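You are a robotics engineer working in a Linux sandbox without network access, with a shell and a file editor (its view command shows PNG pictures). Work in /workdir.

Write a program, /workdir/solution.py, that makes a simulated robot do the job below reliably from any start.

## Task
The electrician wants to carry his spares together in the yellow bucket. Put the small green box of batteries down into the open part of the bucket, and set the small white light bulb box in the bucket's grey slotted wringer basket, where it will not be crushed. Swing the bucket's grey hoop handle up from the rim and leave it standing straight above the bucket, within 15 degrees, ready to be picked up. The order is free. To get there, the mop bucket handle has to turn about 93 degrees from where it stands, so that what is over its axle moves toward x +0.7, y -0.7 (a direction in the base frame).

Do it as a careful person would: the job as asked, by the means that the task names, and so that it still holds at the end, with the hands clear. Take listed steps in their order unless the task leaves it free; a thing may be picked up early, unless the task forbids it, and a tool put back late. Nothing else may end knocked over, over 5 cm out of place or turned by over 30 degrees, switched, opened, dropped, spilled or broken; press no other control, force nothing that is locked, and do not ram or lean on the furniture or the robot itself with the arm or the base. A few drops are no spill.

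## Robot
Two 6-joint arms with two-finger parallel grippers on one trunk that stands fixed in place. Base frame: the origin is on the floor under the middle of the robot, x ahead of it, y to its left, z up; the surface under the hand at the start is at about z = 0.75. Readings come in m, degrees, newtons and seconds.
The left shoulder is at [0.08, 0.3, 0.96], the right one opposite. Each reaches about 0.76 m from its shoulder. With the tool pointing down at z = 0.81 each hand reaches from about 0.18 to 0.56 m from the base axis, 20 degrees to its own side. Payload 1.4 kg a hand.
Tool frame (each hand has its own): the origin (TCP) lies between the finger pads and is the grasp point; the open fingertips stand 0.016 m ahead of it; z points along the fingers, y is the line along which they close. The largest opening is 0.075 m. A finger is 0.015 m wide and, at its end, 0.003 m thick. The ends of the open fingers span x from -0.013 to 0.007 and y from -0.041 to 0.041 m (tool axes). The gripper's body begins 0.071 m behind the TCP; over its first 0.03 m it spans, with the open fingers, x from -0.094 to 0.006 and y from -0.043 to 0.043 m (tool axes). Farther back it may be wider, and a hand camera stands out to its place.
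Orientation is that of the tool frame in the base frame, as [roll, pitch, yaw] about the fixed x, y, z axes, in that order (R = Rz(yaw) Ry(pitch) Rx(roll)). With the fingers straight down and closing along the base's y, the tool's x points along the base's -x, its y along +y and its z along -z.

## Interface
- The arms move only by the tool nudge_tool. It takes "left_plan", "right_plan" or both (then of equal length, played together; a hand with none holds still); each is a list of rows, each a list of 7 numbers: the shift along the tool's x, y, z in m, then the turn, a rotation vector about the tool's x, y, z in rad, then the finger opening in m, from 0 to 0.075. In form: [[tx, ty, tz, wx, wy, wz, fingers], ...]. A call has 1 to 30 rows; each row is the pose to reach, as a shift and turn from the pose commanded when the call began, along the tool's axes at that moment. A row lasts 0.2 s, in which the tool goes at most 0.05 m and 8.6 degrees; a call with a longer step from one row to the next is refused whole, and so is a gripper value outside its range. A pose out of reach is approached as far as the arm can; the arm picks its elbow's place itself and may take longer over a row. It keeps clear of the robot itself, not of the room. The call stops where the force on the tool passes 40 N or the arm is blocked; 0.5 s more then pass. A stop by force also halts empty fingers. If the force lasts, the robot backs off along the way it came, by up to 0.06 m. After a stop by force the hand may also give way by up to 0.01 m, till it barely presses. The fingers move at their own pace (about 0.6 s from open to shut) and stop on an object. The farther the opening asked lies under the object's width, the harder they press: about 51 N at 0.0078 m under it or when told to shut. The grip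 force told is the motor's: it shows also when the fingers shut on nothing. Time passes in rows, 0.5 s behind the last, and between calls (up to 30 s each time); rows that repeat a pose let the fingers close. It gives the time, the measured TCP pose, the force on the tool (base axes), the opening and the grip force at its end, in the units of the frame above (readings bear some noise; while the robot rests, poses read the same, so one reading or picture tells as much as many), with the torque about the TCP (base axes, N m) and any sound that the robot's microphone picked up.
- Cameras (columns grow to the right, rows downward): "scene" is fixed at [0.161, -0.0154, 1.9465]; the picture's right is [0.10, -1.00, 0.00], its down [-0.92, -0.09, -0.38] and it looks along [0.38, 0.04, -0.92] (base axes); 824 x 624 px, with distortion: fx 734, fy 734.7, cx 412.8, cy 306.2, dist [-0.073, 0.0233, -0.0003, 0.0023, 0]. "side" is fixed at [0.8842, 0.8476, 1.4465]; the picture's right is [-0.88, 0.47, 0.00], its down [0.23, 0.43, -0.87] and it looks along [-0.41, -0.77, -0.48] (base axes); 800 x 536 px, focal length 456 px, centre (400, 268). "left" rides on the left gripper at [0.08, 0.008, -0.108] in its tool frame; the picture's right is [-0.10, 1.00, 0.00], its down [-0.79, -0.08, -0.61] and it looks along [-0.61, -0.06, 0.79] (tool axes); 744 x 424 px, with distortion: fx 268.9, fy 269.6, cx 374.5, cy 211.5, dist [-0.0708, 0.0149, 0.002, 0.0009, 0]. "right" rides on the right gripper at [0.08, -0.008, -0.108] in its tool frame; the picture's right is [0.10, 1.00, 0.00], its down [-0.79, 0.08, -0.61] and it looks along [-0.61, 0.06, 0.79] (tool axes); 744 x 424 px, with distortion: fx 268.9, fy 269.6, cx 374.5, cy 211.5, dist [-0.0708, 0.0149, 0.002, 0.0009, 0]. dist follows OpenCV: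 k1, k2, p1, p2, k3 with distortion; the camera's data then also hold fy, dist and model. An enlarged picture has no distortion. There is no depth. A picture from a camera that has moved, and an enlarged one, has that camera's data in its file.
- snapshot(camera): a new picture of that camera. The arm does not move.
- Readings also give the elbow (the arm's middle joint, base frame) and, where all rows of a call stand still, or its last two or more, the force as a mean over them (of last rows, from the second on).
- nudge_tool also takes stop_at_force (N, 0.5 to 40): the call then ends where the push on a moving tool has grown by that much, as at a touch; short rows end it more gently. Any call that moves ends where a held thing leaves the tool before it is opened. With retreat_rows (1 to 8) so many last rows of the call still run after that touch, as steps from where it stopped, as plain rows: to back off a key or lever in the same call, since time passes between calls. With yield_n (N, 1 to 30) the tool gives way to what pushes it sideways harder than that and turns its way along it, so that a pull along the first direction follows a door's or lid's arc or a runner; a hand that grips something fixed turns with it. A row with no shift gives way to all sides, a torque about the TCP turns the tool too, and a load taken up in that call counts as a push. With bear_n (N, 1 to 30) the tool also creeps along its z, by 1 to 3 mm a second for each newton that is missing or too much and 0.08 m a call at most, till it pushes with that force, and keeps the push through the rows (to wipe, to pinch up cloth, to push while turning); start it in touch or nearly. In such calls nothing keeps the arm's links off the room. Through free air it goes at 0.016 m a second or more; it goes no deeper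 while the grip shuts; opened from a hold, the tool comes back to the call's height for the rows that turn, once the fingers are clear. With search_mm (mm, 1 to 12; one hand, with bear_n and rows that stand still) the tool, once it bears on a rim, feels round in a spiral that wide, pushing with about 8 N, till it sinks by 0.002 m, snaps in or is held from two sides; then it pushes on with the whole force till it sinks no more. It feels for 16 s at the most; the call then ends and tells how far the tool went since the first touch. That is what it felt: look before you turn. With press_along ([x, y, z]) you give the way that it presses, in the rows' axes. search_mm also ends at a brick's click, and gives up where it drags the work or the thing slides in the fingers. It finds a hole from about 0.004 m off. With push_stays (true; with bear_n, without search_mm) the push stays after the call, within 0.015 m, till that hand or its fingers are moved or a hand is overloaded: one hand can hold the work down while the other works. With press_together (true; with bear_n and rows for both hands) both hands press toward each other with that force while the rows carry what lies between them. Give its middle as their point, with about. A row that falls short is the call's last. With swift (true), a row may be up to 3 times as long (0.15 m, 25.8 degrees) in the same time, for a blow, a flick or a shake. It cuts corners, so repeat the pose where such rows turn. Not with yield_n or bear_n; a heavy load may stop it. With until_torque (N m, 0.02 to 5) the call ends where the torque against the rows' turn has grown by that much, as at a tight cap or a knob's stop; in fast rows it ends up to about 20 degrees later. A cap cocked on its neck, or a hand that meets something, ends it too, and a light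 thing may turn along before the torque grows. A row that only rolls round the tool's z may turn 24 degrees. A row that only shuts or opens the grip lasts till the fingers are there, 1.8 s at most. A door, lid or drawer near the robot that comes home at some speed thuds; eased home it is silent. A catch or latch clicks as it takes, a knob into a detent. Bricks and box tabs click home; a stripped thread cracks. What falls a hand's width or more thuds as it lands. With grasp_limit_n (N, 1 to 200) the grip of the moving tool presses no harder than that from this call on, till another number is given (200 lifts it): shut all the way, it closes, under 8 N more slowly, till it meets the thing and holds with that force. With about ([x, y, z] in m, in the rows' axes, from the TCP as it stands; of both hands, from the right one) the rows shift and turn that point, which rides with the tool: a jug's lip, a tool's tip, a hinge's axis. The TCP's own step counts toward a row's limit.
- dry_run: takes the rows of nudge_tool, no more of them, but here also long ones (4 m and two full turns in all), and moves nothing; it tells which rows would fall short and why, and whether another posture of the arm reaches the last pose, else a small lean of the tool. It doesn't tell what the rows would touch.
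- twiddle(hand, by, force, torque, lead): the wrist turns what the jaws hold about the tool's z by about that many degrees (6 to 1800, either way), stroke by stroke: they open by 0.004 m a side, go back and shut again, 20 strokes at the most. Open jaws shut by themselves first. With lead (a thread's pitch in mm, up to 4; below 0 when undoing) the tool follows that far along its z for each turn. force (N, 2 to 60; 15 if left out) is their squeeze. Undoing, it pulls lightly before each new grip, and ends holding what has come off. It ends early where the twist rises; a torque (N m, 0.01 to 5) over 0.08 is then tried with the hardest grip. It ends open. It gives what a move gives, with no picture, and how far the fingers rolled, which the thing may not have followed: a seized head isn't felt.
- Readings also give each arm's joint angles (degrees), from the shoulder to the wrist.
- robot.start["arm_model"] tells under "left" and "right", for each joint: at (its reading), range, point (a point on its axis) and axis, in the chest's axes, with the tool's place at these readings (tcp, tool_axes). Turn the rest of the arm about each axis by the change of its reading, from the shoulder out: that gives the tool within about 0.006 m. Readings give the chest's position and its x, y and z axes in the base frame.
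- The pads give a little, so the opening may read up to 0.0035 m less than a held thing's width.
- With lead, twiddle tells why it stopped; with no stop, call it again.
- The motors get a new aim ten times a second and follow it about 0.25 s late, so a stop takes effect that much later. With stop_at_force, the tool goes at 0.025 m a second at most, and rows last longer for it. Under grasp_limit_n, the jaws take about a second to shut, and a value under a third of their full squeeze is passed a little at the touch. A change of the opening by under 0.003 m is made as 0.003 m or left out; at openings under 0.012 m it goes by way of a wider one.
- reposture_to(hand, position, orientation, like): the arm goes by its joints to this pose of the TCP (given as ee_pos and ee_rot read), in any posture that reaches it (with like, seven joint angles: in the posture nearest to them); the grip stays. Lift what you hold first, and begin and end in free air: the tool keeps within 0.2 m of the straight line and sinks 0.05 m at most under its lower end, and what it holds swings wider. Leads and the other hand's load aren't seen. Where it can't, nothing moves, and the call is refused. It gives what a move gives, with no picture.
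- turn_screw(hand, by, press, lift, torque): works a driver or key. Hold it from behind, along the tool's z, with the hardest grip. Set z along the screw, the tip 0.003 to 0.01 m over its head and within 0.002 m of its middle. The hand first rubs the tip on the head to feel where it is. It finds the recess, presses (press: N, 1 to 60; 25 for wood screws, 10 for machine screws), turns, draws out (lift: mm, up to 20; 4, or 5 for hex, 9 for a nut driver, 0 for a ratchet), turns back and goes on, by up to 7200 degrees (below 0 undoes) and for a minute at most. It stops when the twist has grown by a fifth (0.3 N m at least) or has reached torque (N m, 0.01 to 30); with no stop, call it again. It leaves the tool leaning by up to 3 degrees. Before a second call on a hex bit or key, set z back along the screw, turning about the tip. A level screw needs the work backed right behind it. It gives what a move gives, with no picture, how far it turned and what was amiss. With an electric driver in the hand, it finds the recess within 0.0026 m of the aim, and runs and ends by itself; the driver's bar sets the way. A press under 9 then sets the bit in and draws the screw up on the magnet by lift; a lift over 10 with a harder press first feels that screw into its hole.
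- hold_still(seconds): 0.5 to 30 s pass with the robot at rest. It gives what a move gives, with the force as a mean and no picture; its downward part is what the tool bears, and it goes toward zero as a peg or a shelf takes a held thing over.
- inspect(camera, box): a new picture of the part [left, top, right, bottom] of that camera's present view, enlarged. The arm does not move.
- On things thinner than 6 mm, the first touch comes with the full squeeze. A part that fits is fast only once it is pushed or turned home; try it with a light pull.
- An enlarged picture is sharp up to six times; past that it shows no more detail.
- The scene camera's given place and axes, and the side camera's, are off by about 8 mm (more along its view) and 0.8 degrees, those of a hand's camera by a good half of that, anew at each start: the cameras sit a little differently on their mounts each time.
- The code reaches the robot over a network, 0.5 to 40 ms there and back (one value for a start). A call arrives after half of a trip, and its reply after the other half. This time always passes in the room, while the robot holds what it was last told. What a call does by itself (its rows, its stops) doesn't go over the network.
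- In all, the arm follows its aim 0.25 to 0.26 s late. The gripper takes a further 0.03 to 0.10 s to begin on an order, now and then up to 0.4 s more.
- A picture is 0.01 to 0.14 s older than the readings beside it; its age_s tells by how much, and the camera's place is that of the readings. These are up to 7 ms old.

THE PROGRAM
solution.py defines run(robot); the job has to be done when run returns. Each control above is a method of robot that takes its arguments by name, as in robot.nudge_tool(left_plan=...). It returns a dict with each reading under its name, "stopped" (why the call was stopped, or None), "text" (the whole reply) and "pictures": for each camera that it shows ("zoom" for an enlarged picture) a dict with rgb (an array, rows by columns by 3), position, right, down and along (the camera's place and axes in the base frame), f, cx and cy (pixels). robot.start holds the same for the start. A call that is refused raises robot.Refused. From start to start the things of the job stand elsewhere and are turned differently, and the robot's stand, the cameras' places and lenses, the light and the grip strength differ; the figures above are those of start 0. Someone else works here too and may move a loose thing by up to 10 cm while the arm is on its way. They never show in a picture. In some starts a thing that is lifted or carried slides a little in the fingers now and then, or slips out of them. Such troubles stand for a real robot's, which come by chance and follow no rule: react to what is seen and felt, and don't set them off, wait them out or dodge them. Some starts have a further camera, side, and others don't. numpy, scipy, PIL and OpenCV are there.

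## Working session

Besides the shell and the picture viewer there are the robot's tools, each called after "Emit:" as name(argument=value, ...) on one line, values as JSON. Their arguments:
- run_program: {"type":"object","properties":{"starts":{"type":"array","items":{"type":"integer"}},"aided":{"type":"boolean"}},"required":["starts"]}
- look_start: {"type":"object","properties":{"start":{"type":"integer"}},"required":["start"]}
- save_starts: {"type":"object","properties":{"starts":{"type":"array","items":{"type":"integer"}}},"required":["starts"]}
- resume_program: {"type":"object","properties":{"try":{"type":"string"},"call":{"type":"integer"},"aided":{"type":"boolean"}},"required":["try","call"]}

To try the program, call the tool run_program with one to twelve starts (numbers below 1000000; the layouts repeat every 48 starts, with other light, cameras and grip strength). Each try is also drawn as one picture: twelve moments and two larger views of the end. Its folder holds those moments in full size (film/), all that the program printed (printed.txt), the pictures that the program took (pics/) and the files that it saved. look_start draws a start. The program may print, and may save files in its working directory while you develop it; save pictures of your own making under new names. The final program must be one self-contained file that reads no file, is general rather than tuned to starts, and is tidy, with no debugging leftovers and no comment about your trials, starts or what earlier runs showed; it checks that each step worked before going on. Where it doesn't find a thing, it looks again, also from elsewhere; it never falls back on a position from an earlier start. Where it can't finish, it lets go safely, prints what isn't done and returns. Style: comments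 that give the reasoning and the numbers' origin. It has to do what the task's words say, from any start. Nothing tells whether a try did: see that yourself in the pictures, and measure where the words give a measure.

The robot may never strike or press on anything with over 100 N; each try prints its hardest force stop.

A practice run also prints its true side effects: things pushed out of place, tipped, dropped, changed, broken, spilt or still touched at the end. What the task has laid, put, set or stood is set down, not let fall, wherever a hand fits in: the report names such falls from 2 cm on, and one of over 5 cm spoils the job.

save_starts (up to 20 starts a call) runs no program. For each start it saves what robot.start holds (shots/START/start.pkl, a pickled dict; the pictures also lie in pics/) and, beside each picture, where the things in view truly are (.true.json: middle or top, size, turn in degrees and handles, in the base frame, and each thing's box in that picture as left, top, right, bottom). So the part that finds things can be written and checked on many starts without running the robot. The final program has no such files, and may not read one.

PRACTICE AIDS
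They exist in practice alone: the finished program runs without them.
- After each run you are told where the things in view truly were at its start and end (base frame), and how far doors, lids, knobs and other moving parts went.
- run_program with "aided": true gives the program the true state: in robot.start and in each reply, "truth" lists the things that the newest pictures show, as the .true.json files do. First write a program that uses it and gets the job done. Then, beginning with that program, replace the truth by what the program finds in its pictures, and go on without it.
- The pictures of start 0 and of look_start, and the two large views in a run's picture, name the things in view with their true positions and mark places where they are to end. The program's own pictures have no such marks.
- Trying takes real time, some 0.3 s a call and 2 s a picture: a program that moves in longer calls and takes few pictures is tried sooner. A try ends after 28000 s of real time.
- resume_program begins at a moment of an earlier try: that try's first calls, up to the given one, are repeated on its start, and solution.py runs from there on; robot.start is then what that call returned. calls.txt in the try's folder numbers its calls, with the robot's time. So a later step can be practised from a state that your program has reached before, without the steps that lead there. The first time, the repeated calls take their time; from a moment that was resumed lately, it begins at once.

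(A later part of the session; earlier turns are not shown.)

Emit:
run_program(starts=[0,18,22,41], aided=true)

```text
start 0: the program crashed; ended at 443 s after 287 calls; force stops 0; side effects: mop bucket was pushed out of place; mop bucket/bail is still touched; picture: runs/012_start0/film.png
truly, at the start (base frame, m): battery box middle [0.756, 0.342, 0.78], turned 65.0 degrees; mop bucket middle [0.577, -0.024, 0.895], turned -135.0 degrees; bulb box middle [0.314, -0.151, 0.8], turned 45.0 degrees; mop bucket top [0.531, -0.07, 0.907], turned -135.0 degrees; mop bucket handle middle [0.512, 0.042, 0.991], turned to 93.0 degrees (shut 93.0, open -93.0); checked napkin middle [0.349, -0.435, 0.75], its own corners [[0.402, -0.568, 0.751], [0.481, -0.388, 0.751], [0.3, -0.307, 0.751], [0.221, -0.488, 0.751]], 100% lying open; tea flask middle [0.509, -0.244, 0.862], turned 53.0 degrees; flask cap middle [0.509, -0.244, 0.966], turned 53.0 degrees; mug middle [0.62, -0.496, 0.796], turned 83.0 degrees
truly, at the end (base frame, m): battery box middle [0.638, -0.033, 0.794], turned 37.0 degrees; mop bucket middle [0.659, -0.082, 0.895], turned -131.0 degrees; bulb box middle [0.625, -0.13, 0.957], turned 35.0 degrees; mop bucket top [0.616, -0.131, 0.907], turned -131.0 degrees; mop bucket handle middle [0.643, -0.069, 1.086], turned to 12.8 degrees (shut 93.0, open -93.0); flask cap middle [0.509, -0.244, 0.966], turned 53.0 degrees; tea flask middle [0.509, -0.244, 0.862], turned 53.0 degrees; checked napkin middle [0.349, -0.435, 0.75], its own corners [[0.402, -0.568, 0.751], [0.481, -0.388, 0.751], [0.3, -0.307, 0.751], [0.221, -0.488, 0.751]], 100% lying open; seeded roll middle [0.8, -0.081, 0.774]; mug middle [0.62, -0.496, 0.796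], turned 83.0 degrees
truly, parts that move: mop bucket handle turns from 93 (shut) to -93 (open) degrees: 93 at the start, 12.8 to 93 on the way, 12.8 at the end
.2  1.9] 0.6deg sag [ 1. -3. -5.] q [ 18.  28. 126. -62.  65.  89.] F [-4.0, 2.6, 1.9] w 0.0400
 417.4 #273  follow l err [-0.2  1.1 -1.5] 0.2deg sag [-0.  2. -5.] q [ 18.  28. 126. -62.  65.  89.] F [0.7, -1.1, 1.5] w 0.0400
 417.4 #274  measure_bucket True 0.76 [ 0.6476 -0.0829 47.6045] true ([0.645, -0.071], 48.0, 0, 93.0) L [ 0.4 -0.   0.5 -2.3 -2.5 -6.5] R [-1.7  1.1 -0.3  4.7  0.   2.7]
 419.1 #275  follow l err [-1.4 -1.9  0.8] 0.3deg sag [ 2. -2. -4.] q [ 19.  31. 121. -60.  67.  89.] F [-3.8, 2.3, 1.8] w 0.0400
 419.8 #276  follow l err [1.1 1.3 0.5] 0.2deg sag [ 3.  1. -5.] q [ 19.  31. 121. -60.  67.  89.] F [-1.7, 0.1, 0.4] w 0.0400
 420.5 #277  follow l err [ 0.1 -1.   0.2] 0.1deg sag [-2. -1. -8.] q [ 19.  31. 121. -60.  67.  89.] F [0.1, 0.9, 0.6] w 0.0400
 423.2 #278  grip (15, 0.003, 0.02) True w 0.0078
 425.7 #279  follow l err [ 0.4  0.5 -6.1] 1.0deg sag [-1. -2. 12.] q [ 19.  22. 115. -35.  67.  85.] F [1.5, -0.3, -3.3] w 0.0078
 429.2 #280  follow l err [-2.4  3.2 -8.7] 1.6deg sag [ 1. -6. 10.] q [22. 24. 78. 21. 73. 79.] F [-10.9, 3.4, -5.5] w 0.0078
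 430.1 #281  open 0.024
 433.4 #282  follow l err [-2.2 -0.5  9.4] 1.4deg sag [ 1. -1. -4.] q [ 21.  23.  96. -16.  69.  85.] F [-2.2, 1.0, 0.8] w 0.0241
 434.3 #283  follow l err [ 1.1  0.7 -1.3] 0.1deg sag [ 3. -0.  1.] q [ 21.  24.  96. -15.  70.  85.] F [-3.9, 0.3, 0.3] w 0.0241
 436.6 #284  grip (8, 0.003, 0.024) True w 0.0089
 440.1 #285  follow l err [-2.4  0.2  6.8] 1.2deg sag [ 2. -6. -4.] q [25. 49. 42. 13. 74. 87.] F [-7.6, 4.3, -0.6] w 0.0148
 441.3 #286  follow l err [0.2 0.2 7.1] 0.8deg sag [  3.  -2. -11.] q [25. 50. 40. 14. 73. 86.] F [-2.3, 1.1, 2.0] w 0.0155
Timeout (0:40:00)!
Thread 0x00007f0eacce7780 (most recent call first):
  File "solution.py", line 1626 in call
  File "solution.py", line 1167 in send
  File "solution.py", line 1189 in follow
  File "solution.py", line 1642 in g
  File "solution.py", line 1200 in line
  File "solution.py", line 1205 in reach
  File "solution.py", line 1566 in raise_hoop
  File "solution.py", line 1642 in g
  File "solution.py", line 1581 in attempt
  File "solution.py", line 1607 in run
  File "solution.py", line 1676 in run
  File "<frozen runpy>", line 88 in _run_code
  File "<frozen runpy>", line 203 in _run_module_as_main

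start 18: the program crashed; ended at 464 s after 291 calls; force stops 0; side effects: mop bucket/bail is still touched; picture: runs/012_start18/film.png
truly, at the start (base frame, m): battery box middle [0.758, 0.288, 0.78], turned -49.0 degrees; mop bucket middle [0.648, -0.024, 0.895], turned -135.0 degrees; bulb box middle [0.384, -0.151, 0.8], turned 45.0 degrees; mop bucket top [0.602, -0.07, 0.907], turned -135.0 degrees; mop bucket handle middle [0.582, 0.042, 0.991], turned to 93.0 degrees (shut 93.0, open -93.0); checked napkin middle [0.42, -0.435, 0.75], its own corners [[0.473, -0.568, 0.751], [0.552, -0.388, 0.751], [0.371, -0.307, 0.751], [0.291, -0.488, 0.751]], 100% lying open; tea flask middle [0.58, -0.244, 0.862], turned 53.0 degrees; flask cap middle [0.58, -0.244, 0.966], turned 53.0 degrees; mug middle [0.691, -0.496, 0.796], turned 83.0 degrees
truly, at the end (base frame, m): battery box middle [0.67, 0.018, 0.794], turned -120.0 degrees; mop bucket middle [0.676, -0.037, 0.895], turned -132.0 degrees; bulb box middle [0.635, -0.085, 0.957], turned 28.0 degrees; mop bucket handle middle [0.667, -0.029, 1.088], turned to 7.3 degrees (shut 93.0, open -93.0); flask cap middle [0.58, -0.244, 0.966], turned 53.0 degrees; tea flask middle [0.58, -0.244, 0.862], turned 53.0 degrees; checked napkin middle [0.42, -0.435, 0.75], its own corners [[0.473, -0.568, 0.751], [0.552, -0.388, 0.751], [0.371, -0.307, 0.751], [0.291, -0.488, 0.751]], 100% lying open; seeded roll middle [0.818, -0.037, 0.774]
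truly, parts that move: mop bucket handle turns from 93 (shut) to -93 (open) degrees: 93 at the start, 4.7 to 93 on the way, 7.3 at the end

 430.9 #276   measure_bucket True 0.92 [ 0.668  -0.041  48.0366] true ([0.674, -0.035], 48.0, 0, 93.0) L [0.7 0.1 0.3 0.9 0.8 0.7] R [-0.7  0.1  0.1  2.3 -0.1 -4.6]
 430.9 #276  HOOP seen 73.5 true 93.0
 436.3 #277  open 0.040
 440.9 #278  follow l err [-2.8 -1.6 -1.1] 0.8deg sag [ 0.  2. -4.] q [  8.  24. 133. -65.  56.  88.] F [-2.1, 1.2, 3.5] w 0.0403
 440.9 #279  measure_bucket True 0.87 [ 0.6684 -0.0434 48.1239] true ([0.674, -0.035], 48.0, 0, 93.0) L [0.7 0.2 0.3 0.6 0.8 0.7] R [-0.7  0.1  0.1  2.3 -0.1 -4.6]
 442.6 #280  follow l err [1.7 2.3 1.1] 0.3deg sag [ 2. -1. -2.] q [ 11.  29. 124. -61.  60.  89.] F [-4.1, 1.0, 1.1] w 0.0403
 443.4 #281  follow l err [-0.7 -0.4  0.1] 0.2deg sag [-0.  0. -5.] q [ 12.  29. 124. -61.  60.  89.] F [1.2, 0.1, 0.3] w 0.0403
 443.4 #282  measure_bucket True 0.80 [ 0.6677 -0.0435 48.2502] true ([0.674, -0.035], 48.0, 0, 93.0) L [0.7 0.2 0.3 0.6 0.8 0.7] R [-0.7  0.1  0.1  2.3 -0.1 -4.6]
 445.1 #283  follow l err [ 0.   0.5 -0.4] 0.3deg sag [ 3. -1. -2.] q [ 13.  32. 119. -59.  61.  89.] F [-4.0, 1.7, 1.1] w 0.0403
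 448.1 #284  grip (15, 0.003, 0.02) True w 0.0081
 450.6 #285  follow l err [ 0.8  1.  -3.3] 0.9deg sag [-2. -1. 11.] q [ 14.  23. 113. -34.  63.  84.] F [4.1, -1.8, -4.3] w 0.0078
 454.2 #286  follow l err [-2.7  2.4 -5.9] 1.4deg sag [ 1. -3.  6.] q [16. 25. 76. 23. 68. 76.] F [-7.5, 2.5, -5.5] w 0.0078
 455.1 #287  open 0.024
 458.5 #288  follow l err [-1.4 -0.2  3.5] 0.9deg sag [-1.  0. -3.] q [ 16.  24.  95. -14.  65.  84.] F [-0.1, 0.6, 1.6] w 0.0238
 459.3 #289  follow l err [-1.  -0.6  0.2] 0.4deg sag [ 1. -1.  0.] q [ 16.  25.  95. -14.  65.  83.] F [-8.0, 3.4, -1.9] w 0.0238
 460.8 #290  grip (8, 0.003, 0.024) True w 0.0093
Timeout (0:40:00)!
Thread 0x00007fa8846ac780 (most recent call first):
  File "solution.py", line 1626 in call
  File "solution.py", line 1167 in send
  File "solution.py", line 1189 in follow
  File "solution.py", line 1642 in g
  File "solution.py", line 1200 in line
  File "solution.py", line 1565 in raise_hoop
  File "solution.py", line 1642 in g
  File "solution.py", line 1581 in attempt
  File "solution.py", line 1607 in run
  File "solution.py", line 1676 in run
  File "<frozen runpy>", line 88 in _run_code
  File "<frozen runpy>", line 203 in _run_module_as_main

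start 22: the program crashed; ended at 538 s after 275 calls; force stops 0; side effects: mop bucket/bail is still touched; picture: runs/012_start22/film.png
truly, at the start (base frame, m): battery box middle [0.721, 0.327, 0.78], turned -52.0 degrees; mop bucket middle [0.542, -0.059, 0.895], turned -135.0 degrees; bulb box middle [0.278, -0.186, 0.8], turned 45.0 degrees; mop bucket top [0.496, -0.105, 0.907], turned -135.0 degrees; mop bucket handle middle [0.476, 0.006, 0.991], turned to 93.0 degrees (shut 93.0, open -93.0); tea flask middle [0.473, -0.279, 0.862], turned 53.0 degrees; flask cap middle [0.473, -0.279, 0.966], turned 53.0 degrees; checked napkin middle [0.314, -0.47, 0.75], its own corners [[0.367, -0.604, 0.751], [0.446, -0.423, 0.751], [0.264, -0.342, 0.751], [0.185, -0.523, 0.751]], 100% lying open; mug middle [0.585, -0.531, 0.796], turned 83.0 degrees; snag list pad middle [0.786, 0.136, 0.753], turned 137.0 degrees
truly, at the end (base frame, m): battery box middle [0.57, -0.034, 0.794], turned -32.0 degrees; mop bucket middle [0.578, -0.088, 0.895], turned -132.0 degrees; bulb box middle [0.278, -0.186, 0.8], turned 45.0 degrees; mop bucket top [0.535, -0.136, 0.907], turned -132.0 degrees; mop bucket handle middle [0.51, -0.026, 1.01], turned to 81.1 degrees (shut 93.0, open -93.0); flask cap middle [0.473, -0.279, 0.966], turned 53.0 degrees; tea flask middle [0.473, -0.279, 0.862], turned 53.0 degrees; seeded roll middle [0.72, -0.089, 0.775]; checked napkin middle [0.314, -0.47, 0.75], its own corners [[0.367, -0.604, 0.751], [0.446, -0.423, 0.751], [0.264, -0.342, 0.751], [0.185, -0.523, 0.751]], 100% lying open; mug middle [0.585, -0.531, 0.796], turned 83.0 degrees; snag list pad middle [0.79, 0.138, 0.753], turned 137.0 degrees
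truly, parts that move: mop bucket handle turns from 93 (shut) to -93 (open) degrees: 93 at the start, 22.3 to 93 on the way, 81.1 at the end
-0. 17.] q [28. 29. 61. 31. 78. 83.] F [-2.7, 0.5, -1.9] w 0.0124
 514.4 #263  open 0.050
 516.1 #264  follow l err [ 1.2 -0.7  7.1] 2.2deg sag [-3.  2.  2.] q [26. 14. 73. 32. 75. 81.] F [5.2, -2.6, 3.7] w 0.0504
 516.1 #264  find_bucket 
 519.2 #265   follow l err [-1.4 -3.3  6.6] 0.5deg sag [-3.  4. -5.] q [-25. -10.  88.  52.  90.  -0.] F [1.3, 1.1, 0.2] w 0.0504
 519.2 #266   measure_bucket True 0.62 [ 0.5809 -0.0823 48.5162] true ([0.579, -0.089], 48.0, 0, 93.0) L [-0.2  0.7  0.1  1.6  1.9 -2.4] R [ 1.3 -1.  -0.2 -1.4  1.2 -1.1]
 519.2 #266  HOOP seen 90.0 true 93.0
Trouble with raising the hoop: the hoop stands 93 degrees from upright.
 519.2 #266 raise_hoop 
 519.2 #266  find_bucket 
 519.2 #267   measure_bucket True 0.89 [ 0.5808 -0.0825 48.4352] true ([0.579, -0.089], 48.0, 0, 93.0) L [-0.2  0.7  0.1  1.6  1.9 -2.4] R [ 1.3 -1.1 -0.2 -1.4  1.2 -1.1]
 519.2 #267  HOOP seen 90.0 true 93.0
 524.2 #268  open 0.040
 529.1 #269  follow l err [-4.6  1.7  0.6] 0.7deg sag [-1. -0. -6.] q [ 19.  12. 152. -73.  67.  89.] F [0.8, 1.4, 4.0] w 0.0403
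 529.1 #270  measure_bucket True 0.88 [ 0.5807 -0.0821 48.6874] true ([0.579, -0.089], 48.0, 0, 93.0) L [-0.2  0.8  0.1  1.5  1.8 -2.6] R [ 1.3 -1.1 -0.2 -1.4  1.2 -1.1]
 530.9 #271  follow l err [ 0.4  0.1 -0.4] 0.2deg sag [ 2. -2. -4.] q [ 22.  19. 143. -70.  71.  89.] F [-3.9, 2.4, 1.8] w 0.0403
 530.9 #272  measure_bucket True 0.84 [ 0.5802 -0.0823 48.9375] true ([0.579, -0.089], 48.0, 0, 93.0) L [-0.2  0.8  0.1  1.4  1.7 -2.7] R [ 1.3 -1.1 -0.2 -1.4  1.2 -1.1]
 532.5 #273  follow l err [-0.2 -0.6 -0.3] 0.3deg sag [ 2. -1. -4.] q [ 24.  21. 138. -68.  73.  89.] F [-3.4, 2.1, 1.6] w 0.0403
 535.5 #274  grip (15, 0.003, 0.02) True w 0.0083
Timeout (0:40:00)!
Thread 0x00007f9aa07d0780 (most recent call first):
  File "solution.py", line 1626 in call
  File "solution.py", line 1167 in send
  File "solution.py", line 1189 in follow
  File "solution.py", line 1642 in g
  File "solution.py", line 1200 in line
  File "solution.py", line 1554 in raise_hoop
  File "solution.py", line 1642 in g
  File "solution.py", line 1581 in attempt
  File "solution.py", line 1607 in run
  File "solution.py", line 1676 in run
  File "<frozen runpy>", line 88 in _run_code
  File "<frozen runpy>", line 203 in _run_module_as_main

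start 41: the program ran to its end; ended at 437 s after 302 calls; force stops 0; side effects: none; picture: runs/012_start41/film.png
truly, at the start (base frame, m): battery box middle [0.681, 0.32, 0.78], turned -3.0 degrees; mop bucket middle [0.542, -0.059, 0.895], turned -135.0 degrees; bulb box middle [0.278, -0.186, 0.8], turned 45.0 degrees; mop bucket top [0.496, -0.105, 0.907], turned -135.0 degrees; mop bucket handle middle [0.476, 0.006, 0.991], turned to 93.0 degrees (shut 93.0, open -93.0); tea flask middle [0.473, -0.279, 0.862], turned 53.0 degrees; flask cap middle [0.473, -0.279, 0.966], turned 53.0 degrees; checked napkin middle [0.314, -0.47, 0.75], its own corners [[0.367, -0.604, 0.751], [0.446, -0.423, 0.751], [0.264, -0.342, 0.751], [0.185, -0.523, 0.751]], 100% lying open; mug middle [0.585, -0.531, 0.796], turned 83.0 degrees; snag list pad middle [0.786, 0.136, 0.753], turned 137.0 degrees
truly, at the end (base frame, m): battery box middle [0.539, -0.006, 0.794], turned -16.0 degrees; mop bucket middle [0.541, -0.061, 0.895], turned -134.0 degrees; bulb box middle [0.278, -0.186, 0.8], turned 45.0 degrees; mop bucket top [0.496, -0.107, 0.907], turned -134.0 degrees; mop bucket handle middle [0.53, -0.051, 1.088], turned to 9.0 degrees (shut 93.0, open -93.0); flask cap middle [0.473, -0.279, 0.966], turned 53.0 degrees; tea flask middle [0.473, -0.279, 0.862], turned 53.0 degrees; checked napkin middle [0.314, -0.47, 0.75], its own corners [[0.367, -0.604, 0.751], [0.446, -0.423, 0.751], [0.264, -0.342, 0.751], [0.185, -0.523, 0.751]], 100% lying open; mug middle [0.585, -0.531, 0.796], turned 83.0 degrees
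truly, parts that move: mop bucket handle turns from 93 (shut) to -93 (open) degrees: 93 at the start, 3.9 to 93 on the way, 9 at the end
6.4 #282  follow l err [ 1.7 -0.1  2. ] 0.2deg sag [ 3. -2. -2.] q [ 18.  13. 150. -70.  64.  89.] F [-4.1, 2.1, 1.0] w 0.0404
 407.1 #283  follow l err [ 0.2 -0.7 -0.8] 0.3deg sag [-2. -1. -3.] q [ 19.  14. 150. -72.  64.  89.] F [2.7, -0.4, 0.3] w 0.0404
 407.1 #284  measure_bucket True 0.72 [ 0.5446 -0.0647 45.6996] true ([0.541, -0.061], 46.0, 0, 93.0) L [-0.5 -0.3  0.5 -0.6 -1.9 -2.1] R [-0.2 -0.4 -0.1 -0.4 -1.3  0.9]
 408.9 #285  follow l err [1.7 0.9 2.9] 0.5deg sag [ 1. -2. -4.] q [ 20.  16. 146. -70.  66.  89.] F [-3.1, 2.7, 2.1] w 0.0404
 409.8 #286  follow l err [-2.2 -0.2 -2.6] 0.5deg sag [-0. -0. -3.] q [ 21.  17. 147. -71.  67.  89.] F [2.3, 0.4, -0.7] w 0.0404
 410.8 #287  follow l err [1.5 0.2 2.5] 0.3deg sag [2. 1. 5.] q [ 20.  16. 145. -69.  66.  89.] F [0.4, -0.6, 0.3] w 0.0404
 413.7 #288  grip (15, 0.003, 0.02) True w 0.0081
 416.3 #289  follow l err [ 0.1 -0.7 -2.7] 0.3deg sag [ 1. -1.  7.] q [ 21.   4. 139. -42.  67.  86.] F [0.4, 0.6, -3.2] w 0.0079
 419.9 #290  follow l err [-3.2  1.8 -7.5] 1.4deg sag [ 5. -3.  6.] q [ 24.   2. 105.  16.  73.  79.] F [-6.6, 4.5, -5.1] w 0.0079
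 421.2 #291  open 0.024
 422.4 #292  follow l err [ 2.8 -0.7  5.7] 0.7deg sag [ 4. -4.  4.] q [ 25.   6. 103.  12.  73.  80.] F [-5.0, 2.9, -2.2] w 0.0239
 423.1 #293  follow l err [ 0.8 -0.5  0.8] 0.7deg sag [-2. -2.  5.] q [ 25.   6. 104.  11.  73.  80.] F [5.5, -2.3, 0.9] w 0.0239
 425.1 #294  grip (8, 0.003, 0.024) True w 0.0080
 428.7 #295  follow l err [-1.8  0.7  6.7] 1.3deg sag [ 3. -3. -7.] q [29. 30. 58. 33. 76. 83.] F [-6.1, 4.0, -2.6] w 0.0143
 429.9 #296  follow l err [ 0.4 -1.   6.9] 1.2deg sag [  3.  -3. -18.] q [29. 30. 59. 31. 77. 83.] F [-1.0, 0.6, 4.2] w 0.0147
 430.7 #297  follow l err [ 1.2 -1.2  6.8] 1.5deg sag [  0.   1. -28.] q [29. 30. 59. 31. 77. 82.] F [4.5, -2.9, 7.8] w 0.0148
 431.4 #298  follow l err [ 1.3 -0.6  6.3] 1.3deg sag [  1.   2. -27.] q [29. 30. 59. 31. 77. 82.] F [-8.0, 4.0, -1.8] w 0.0148
 432.4 #299  open 0.050
 434.1 #300  follow l err [ 1.2  0.9 -5.3] 0.8deg sag [-4.  3.  2.] q [26. 17. 70. 37. 75. 79.] F [5.1, -3.1, 3.1] w 0.0498
 434.1 #300  find_bucket 
 437.3 #301   follow l err [-2.2 -0.6  2. ] 0.4deg sag [-3.  0. -2.] q [-25. -11.  90.  50.  90.   0.] F [4.9, -0.4, 4.5] w 0.0498
 437.3 #302   measure_bucket True 0.64 [ 0.5415 -0.0627 45.528 ] true ([0.541, -0.061], 46.0, 0, 9.0) L [-0.4 -0.3  0.5 -0.6 -1.9 -2.1] R [-0.2 -0.4 -0.1 -0.4 -1.3  0.9]
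 437.3 #302  HOOP seen 9.0 true 9.0
real time 1883 s, cpu 147 s
```

```bash
cd /workdir; ls runs | tail -20; wc -l dev/src/*.py dev/tail.py; wc -l runs/012_*/printed.txt
```

```text
004_start0
005_start0
006_start41
007_start41
008_start44
009_start41
010_start0
011_start18
011_start22
012_start0
012_start18
012_start22
012_start41
   92 dev/src/a_base.py
  275 dev/src/b_vision.py
  112 dev/src/c_models.py
  153 dev/src/d_boxes.py
  138 dev/src/e_body.py
  263 dev/src/f_plan.py
  211 dev/src/g_scene.py
  366 dev/src/h_job.py
   68 dev/tail.py
 1678 total
   358 runs/012_start0/printed.txt
   377 runs/012_start18/printed.txt
   332 runs/012_start22/printed.txt
   457 runs/012_start41/printed.txt
  1524 total
```

```bash
cd /workdir/dev; cat src/h_job.py
```

```text
# ---------------------------------------------------------------- the job

class Job:
    """The steps of the job. Each may be begun again after a Trouble, from whatever state that has left."""

    def __init__(self, robot):
        self.robot, self.scene = robot, Scene()
        self.left, self.right = self.arms = [Arm(robot, name, self.scene) for name in ("left", "right")]
        self.home = None  # the bucket's place before it was swung
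        self.spots = {}  # where each box was first seen: that is free table for certain
        self.hoop_radius = 0.1455  # of the fingertips on the lying hoop: midway between the lip and the band's edge

    # ------------------------------------------------------------ looking

    def overview(self):
        """A picture from the scene camera, with the arms marked as covering it."""
        picture = self.scene.fixed_picture(self.robot.snapshot(camera="scene")["pictures"]["scene"])
        for arm in self.arms:
            picture.hide(apply(inverse(self.scene.camera(picture)), body(arm.joints, arm.side, arm.hand)))
        return picture

    def pictures_from_above(self):
        """Yields pictures of the table: from the scene camera with the arms out of its way, then from the hands."""
        for arm in self.arms:
            arm.park()
        yield self.overview()
        for arm in self.arms:
            for swing in (0, 35):
                arm.travel(forward(np.array([swing, 0, 70, 65, 90, 0]), arm.side))
                yield arm.look()
            arm.park()

    def find_bucket(self):
        """Finds the bucket wherever it stands, and returns the picture that shows it."""
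        scene = self.scene
        for picture in self.pictures_from_above():
            believed, guess = scene["bucket"], bucket_guess(picture, scene.camera(picture))
            guess[2] = believed[2] + wrap(guess[2] - believed[2])
            for place in (guess, believed):
                scene.expect_bucket(place, (0.02, 0.02, 12))
                if scene.measure_bucket(picture):
                    return picture
        raise Trouble("the bucket is not to be seen")

    def glance(self, arm):
        """Measures the bucket from a hand, and tells whether it showed as believed.

        The joints' offsets change a little with posture and load, so the newest view is given more weight.
        """
        self.scene.loosen(arm.name, (0.08, 0.1, 0.1, 0.2, 0.2, 0.2))
        self.scene.loosen("bucket", (0.001, 0.001, 0.3))
        return self.scene.measure_bucket(arm.look())

    def confirm_bucket(self, arm):
        if not self.glance(arm):
            raise Trouble("the bucket is not where it was")

    def calibrate(self):
        """Shows each hand the bucket in postures that differ enough to tell its joints' offsets apart."""
        self.find_bucket()
        for arm, views in ((self.left, ((0, 0), (-22, -60), (20, 0))), (self.right, ((0, 0), (22, 60)))):
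            for aside, roll in views:
                view = view_of_bucket(arm.side, self.scene, aside, roll)
                if view is not None:
                    arm.travel(view)
                    self.confirm_bucket(arm)
            arm.park()

    def sightings(self, box):
        """Yields poses at which the box seems to stand on the table, looking again and from elsewhere for each."""
        scene = self.scene
        for picture in self.pictures_from_above():
            camera = scene.camera(scene.hide_bucket(picture))
            found = box.candidates(picture, camera, scene["bucket"], 0.65)[:5]
            if picture.fixed:
                found = [better for _, at in found for better in self.enlarged(box, picture, at)]
            best = cheapest((-likeness, at) for likeness, at in found if likeness > LIKE)
            if best is not None:
                yield best

    def enlarged(self, box, picture, at):
        """The box's likeliest poses near at in an enlarged part of the scene camera's picture."""
        middle = picture.project(apply(inverse(self.scene.camera(picture)), at[:3, 3]))
        low = np.clip(middle - [80, 60], 0, np.array(picture.size[::-1]) - [161, 121]).astype(int)
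        reply = self.robot.inspect(camera="scene", box=[int(v) for v in (*low, *(low + [160, 120]))])
        zoom = self.scene.fixed_picture(reply["pictures"]["zoom"])
        return box.candidates(zoom, self.scene.camera(zoom), at[:3, 3], 0.03)

    def see_box(self, box, arm, believed):
        picture = self.scene.hide_bucket(arm.look())
        return box.close_up(picture, self.scene.camera(picture), believed)

    def find_box(self, box, arm, believed=None):
        """The box's pose as the arm's camera sees it from near by."""
        arm.open(OPEN)
        for guess in chain([] if believed is None else [believed], islice(self.sightings(box), 1), self.sightings(box)):
            view = view_of_box(guess, arm.side, self.scene)
            if view is not None:
                arm.travel(view)
                at = self.see_box(box, arm, guess)
                if at is not None:
                    self.spots.setdefault(box, guess[:3, 3])
                    return at
        raise Trouble(f"the {box.name} is not to be seen on the table")

    # ------------------------------------------------------------ the boxes

    def handle(self, box, arm, at):
        """Lifts the box off the table, or else turns it by a push so that it can be taken. Tells whether it is held."""
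        def plan(at):
            grasp = grasp_of_box(box, at, arm.side, self.scene)
            tools = grasp or turning_push(box, at, arm.side, self.scene)
            if tools is None:
                raise Trouble(f"the {box.name} is out of reach")
            return grasp is not None, tools

        arm.travel(plan(at)[1][0])
        before, at = at, self.see_box(box, arm, at)
        if at is None or apart(before, at)[0] > 0.02:
            return False  # it has been moved meanwhile
        graspable, tools = plan(at)
        arm.reach(tools[0])
        arm.way_in = [arm.joints]
        if not graspable:
            arm.open(0.0)
            arm.reach(tools[1], pace=0.012)
            arm.line(*tools[2:], pace=0.006)
            arm.line(drawn_back(arm.tool, 0.03, 0.03))
            arm.withdraw()
            return False
        width = box.size[np.abs(tools[1][:3, 1] @ at[:3, :3]).argmax()]
        if arm.reach(tools[1], pace=0.012) > 0.01 or not arm.grip(box.force, width - 0.008, width + 0.005):
            arm.open(OPEN)
            arm.withdraw()
            return False
        arm.box, arm.load, arm.way_in = box, squared_up(at, arm.tool), []
        arm.line(drawn_back(arm.tool, 0.05, 0.01), pace=0.01)
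        return True

    def pick(self, box, arm):
        at = None
        for _ in range(5):
            at = self.find_box(box, arm, at)
            if self.handle(box, arm, at):
                return
        raise Trouble(f"the {box.name} could not be taken")

    def put_back(self, arm):
        """Stands the held box where it was first seen, lying along the arm's reach, and lets go."""
        arm.look()
        tool = standing_on_table(arm.box, arm.load, self.spots[arm.box], arm.side, self.scene)
        arm.travel(shift(z=0.025) @ tool)
        arm.reach(shift(z=0.015) @ tool)
        arm.line(shift(z=-0.003) @ tool, pace=0.006)
        arm.relax(0.6)
        arm.open(OPEN)
        arm.line(drawn_back(arm.tool, 0.015, 0.07))

    def line_up_battery(self):
        """Sees to it that the battery box can be taken also when the bucket has been swung toward it."""
        swung, at = self.scene.with_bucket_at(working_place(self.scene["bucket"])), None
        for _ in range(5):
            at = self.find_box(BATTERY, self.left, at)
            if grasp_of_box(BATTERY, at, self.left.side, swung, gap=0.03):  # the swing ends 0.02 m off at the most
                return
            if self.handle(BATTERY, self.left, at):
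                return self.put_back(self.left)

    def lower(self, arm, guess, floor, inside, slack, wish):
        """Sets the held box down in the bucket by a way near the tool poses guess, opens by slack and withdraws."""
        scene, box = self.scene, arm.box
        arm.travel(forward(nearest(scene.bucket @ guess[:1], arm.side)[0], arm.side))
        self.confirm_bucket(arm)
        path, clearance = descent(arm.side, scene.bucket, scene.hoop, arm.width + slack, box.surface(arm.load),
                                  nearest(scene.bucket @ guess, arm.side), floor, inside, wish)
        if clearance < 0:
            raise Trouble(f"there is no room to lower the {box.name}")
        for k, tool in enumerate(inverse(scene.bucket) @ forward(path, arm.side)):
            if k in (2, 4):
                self.glance(arm)
            target = scene.bucket @ tool
            arm.follow([joints_for(target, arm.side)], pace=0.012)
            if apart(arm.tool, target)[0] > 0.004:
                arm.line(target)
            height = box.surface(arm.tool @ arm.load)[:, 2].min() - floor
            if apart(arm.tool, target)[0] > 0.012:
                if height < 0.015:
                    break
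                raise Trouble(f"the hand is held up {height:.3f} m over the floor")
            arm.way_in.append(joints_for(target, arm.side))
        # A few mm more than is believed needed, and the arm's pull eased, so that the floor bears the box.
        arm.line(shift(z=-0.004) @ arm.tool, pace=0.004)
        arm.relax(0.6)
        arm.open(arm.width + slack)
        arm.withdraw()

    def stow_bulb(self):
        arm = self.right
        self.find_bucket()
        if not arm.box:
            self.pick(BULB, arm)
        radial = heading(apply(self.scene.bucket, (BASKET, 0, 0)) - shoulder(arm.side)) - self.scene["bucket"][2]
        guess = np.array([pointing((BASKET, 0, z), radial, BULB.tilt) for z in np.linspace(1.15, 0.99, 6)])
        upright = np.abs((arm.tool @ arm.load)[2, :3]).argmax()

        def centred_and_upright(tool):
            at = tool @ arm.load
            return (((at[..., :2, 3] - [BASKET, 0]) / 0.01) ** 2 + (at[..., :2, upright] / 0.07) ** 2).sum(-1)

        self.lower(arm, guess, BASKET_FLOOR, False, 0.016, centred_and_upright)
        arm.look()

    def stow_battery(self):
        arm = self.left
        self.find_bucket()
        if not turned_to_left_arm(self.scene["bucket"]):
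            if arm.box:
                self.put_back(arm)
            self.line_up_battery()
            self.find_bucket()
            self.home = self.scene["bucket"] if self.home is None else self.home
            self.swing(working_place(self.scene["bucket"]), turned_to_left_arm)
        if not arm.box:
            self.pick(BATTERY, arm)
        # The box shall not end under the basket, whose floor reaches to x = 0.
        self.lower(arm, WAY_DOWN, BUCKET_FLOOR, True, 0.007,
                   lambda tool: ((0.035 - (tool @ arm.load)[..., 0, 3]).clip(0) / 0.01) ** 2)
        arm.look()

    # ------------------------------------------------------------ the bucket

    def swing(self, goal, good):
        """Drags the bucket by the lip of its open end toward the place goal, until good(its place)."""
        arm, scene = self.left, self.scene
        for _ in range(3):
            if good(scene["bucket"]):
                return
            pinch = lip_pinch(swing_route(scene["bucket"], goal), arm.side, scene.hoop)
            if pinch is None:
                raise Trouble("the bucket's lip is out of reach")
            arm.open(0.055)
            arm.travel(drawn_back(scene.bucket @ pinch, 0.04, 0.04))
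            self.confirm_bucket(arm)
            arm.reach(drawn_back(scene.bucket @ pinch, *OVER_LIP))
            try:
                if arm.reach(scene.bucket @ pinch, pace=0.012) < 0.01 and arm.grip(200, 0.007, 0.022):
                    self.drag(pinch, goal)
            finally:
                arm.relax()
                arm.open(0.055)
                arm.line(drawn_back(arm.tool, 0.04, 0.025), pace=0.015)
            self.find_bucket()
        if not good(scene["bucket"]):
            raise Trouble("the bucket does not follow the hand")

    def drag(self, pinch, goal):
        """Leads the pinched lip along the route, then beyond its end by what the bucket is seen to trail."""
        arm, scene, aim = self.left, self.scene, goal
        arm.line(*(swing_route(scene["bucket"], goal)[1:] @ pinch), pace=0.012, bound=True)
        for _ in range(2):
            led = arm.tool @ inverse(pinch) @ shift(z=LIP[2])
            scene.expect_bucket((*led[:2, 3], goal[2] + wrap(heading(led[:3, 0]) - goal[2])), (0.02, 0.02, 8))
            if not scene.measure_bucket(self.overview()) or at_place(scene["bucket"], goal, 0.01, 3):
                break
            aim = aim + np.clip(goal - scene["bucket"], (-0.025, -0.025, -8), (0.025, 0.025, 8))
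            arm.line(standing(aim) @ pinch, pace=0.01, bound=True)

    def swing_back(self):
        if self.home is not None:
            self.find_bucket()
            # The task lets things end 0.05 m and 30 degrees from where they stood: half of that will do.
            self.swing(self.home, lambda place: at_place(place, self.home, 0.025, 10))

    # ------------------------------------------------------------ the hoop

    def see_hoop(self):
        picture = self.find_bucket()
        angle = hoop_angle(picture, inverse(self.scene.camera(picture)) @ self.scene.bucket)
        self.scene.hoop = HOOP_AT_REST if angle > 65 else angle

    def raise_hoop(self):
        arm, scene = self.left, self.scene
        self.see_hoop()
        if abs(scene.hoop) < 8:
            return
        if scene.hoop < -45:
            raise Trouble("the hoop lies on the far side")
        lying, whole = scene.hoop > 70, HOOP[1] - 0.016  # with the fingertips this far in, the pads hold the whole band

        def pinches(first, last, radius):
            return hoop_pinches(scene, arm.side, np.linspace(first, last, int(abs(first - last) / 8) + 2), radius)

        def before():
            return pinches(scene.hoop, 0, self.hoop_radius if lying else whole)[0]

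        arm.open(0.04)
        arm.travel(before() @ shift(z=-0.06))
        self.confirm_bucket(arm)
        arm.reach(before() @ shift(z=-0.02), within=0.002)
        self.glance(arm)
        try:
            arm.reach(before(), within=0.0015, pace=0.008)
            if lying:
                # The band lies under the lip and stands out by 0.012 m only, so the fingertips take just its edge.
                if not arm.grip(15, 0.003, 0.02):
                    self.hoop_radius -= 0.003
                    raise Trouble("the fingertips missed the hoop")
                arm.line(*pinches(scene.hoop, 80, self.hoop_radius), pace=0.008)
                if apart(arm.tool, pinches(80, 80, self.hoop_radius)[0])[0] > 0.02:
                    arm.line(before(), pace=0.008, bound=True)
                    self.hoop_radius += 0.003
                    raise Trouble("the upper finger is caught under the lip")
                arm.line(*pinches(80, 55, self.hoop_radius), pace=0.01)
                scene.hoop = 55
                arm.open(0.024)
                arm.reach(pinches(55, 0, whole)[0], pace=0.008)
            if not arm.grip(8, 0.003, 0.024):
                raise Trouble("the fingers missed the hoop")
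            arm.line(*pinches(scene.hoop, 0, whole), pace=0.01)
            arm.reach(pinches(scene.hoop, 0, whole)[-1], within=0.005)
            scene.hoop = 0
        finally:
            arm.open(0.05)
            arm.line(arm.tool @ shift(z=-0.08), pace=0.015)
        self.see_hoop()
        if abs(scene.hoop) > 10:
            raise Trouble(f"the hoop stands {scene.hoop:.0f} degrees from upright")

    # ------------------------------------------------------------ the whole

    def attempt(self, what, step, tries):
        """Tries a step until it works, and tells whether it did. The hands are empty afterwards."""
        for _ in range(tries):
            try:
                step()
                return True
            except (Trouble, self.robot.Refused) as trouble:
                print(f"Trouble with {what}: {trouble}.")
        for arm in self.arms:
            if arm.box:
                try:
                    self.put_back(arm)
                except (Trouble, self.robot.Refused):
                    arm.open(OPEN)
        print(f"Not done: {what}.")
        return False

    def park(self):
        for arm in self.arms:
            arm.park()


def run(robot):
    job = Job(robot)
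    if not job.attempt("finding the bucket, and so the whole job", job.calibrate, 3):
        return
    # The hoop comes last, since it stands in the way of the hands once it is up.
    done = [job.attempt("setting the bulb box in the basket", job.stow_bulb, 4),
            job.attempt("putting the battery box in the bucket", job.stow_battery, 5),
            job.attempt("turning the bucket back", job.swing_back, 2),
            job.attempt("raising the hoop", job.raise_hoop, 4),
            job.attempt("taking the hands away", job.park, 2)]
    if all(done):
        print("Done: both boxes are in the bucket and its hoop stands upright.")
```

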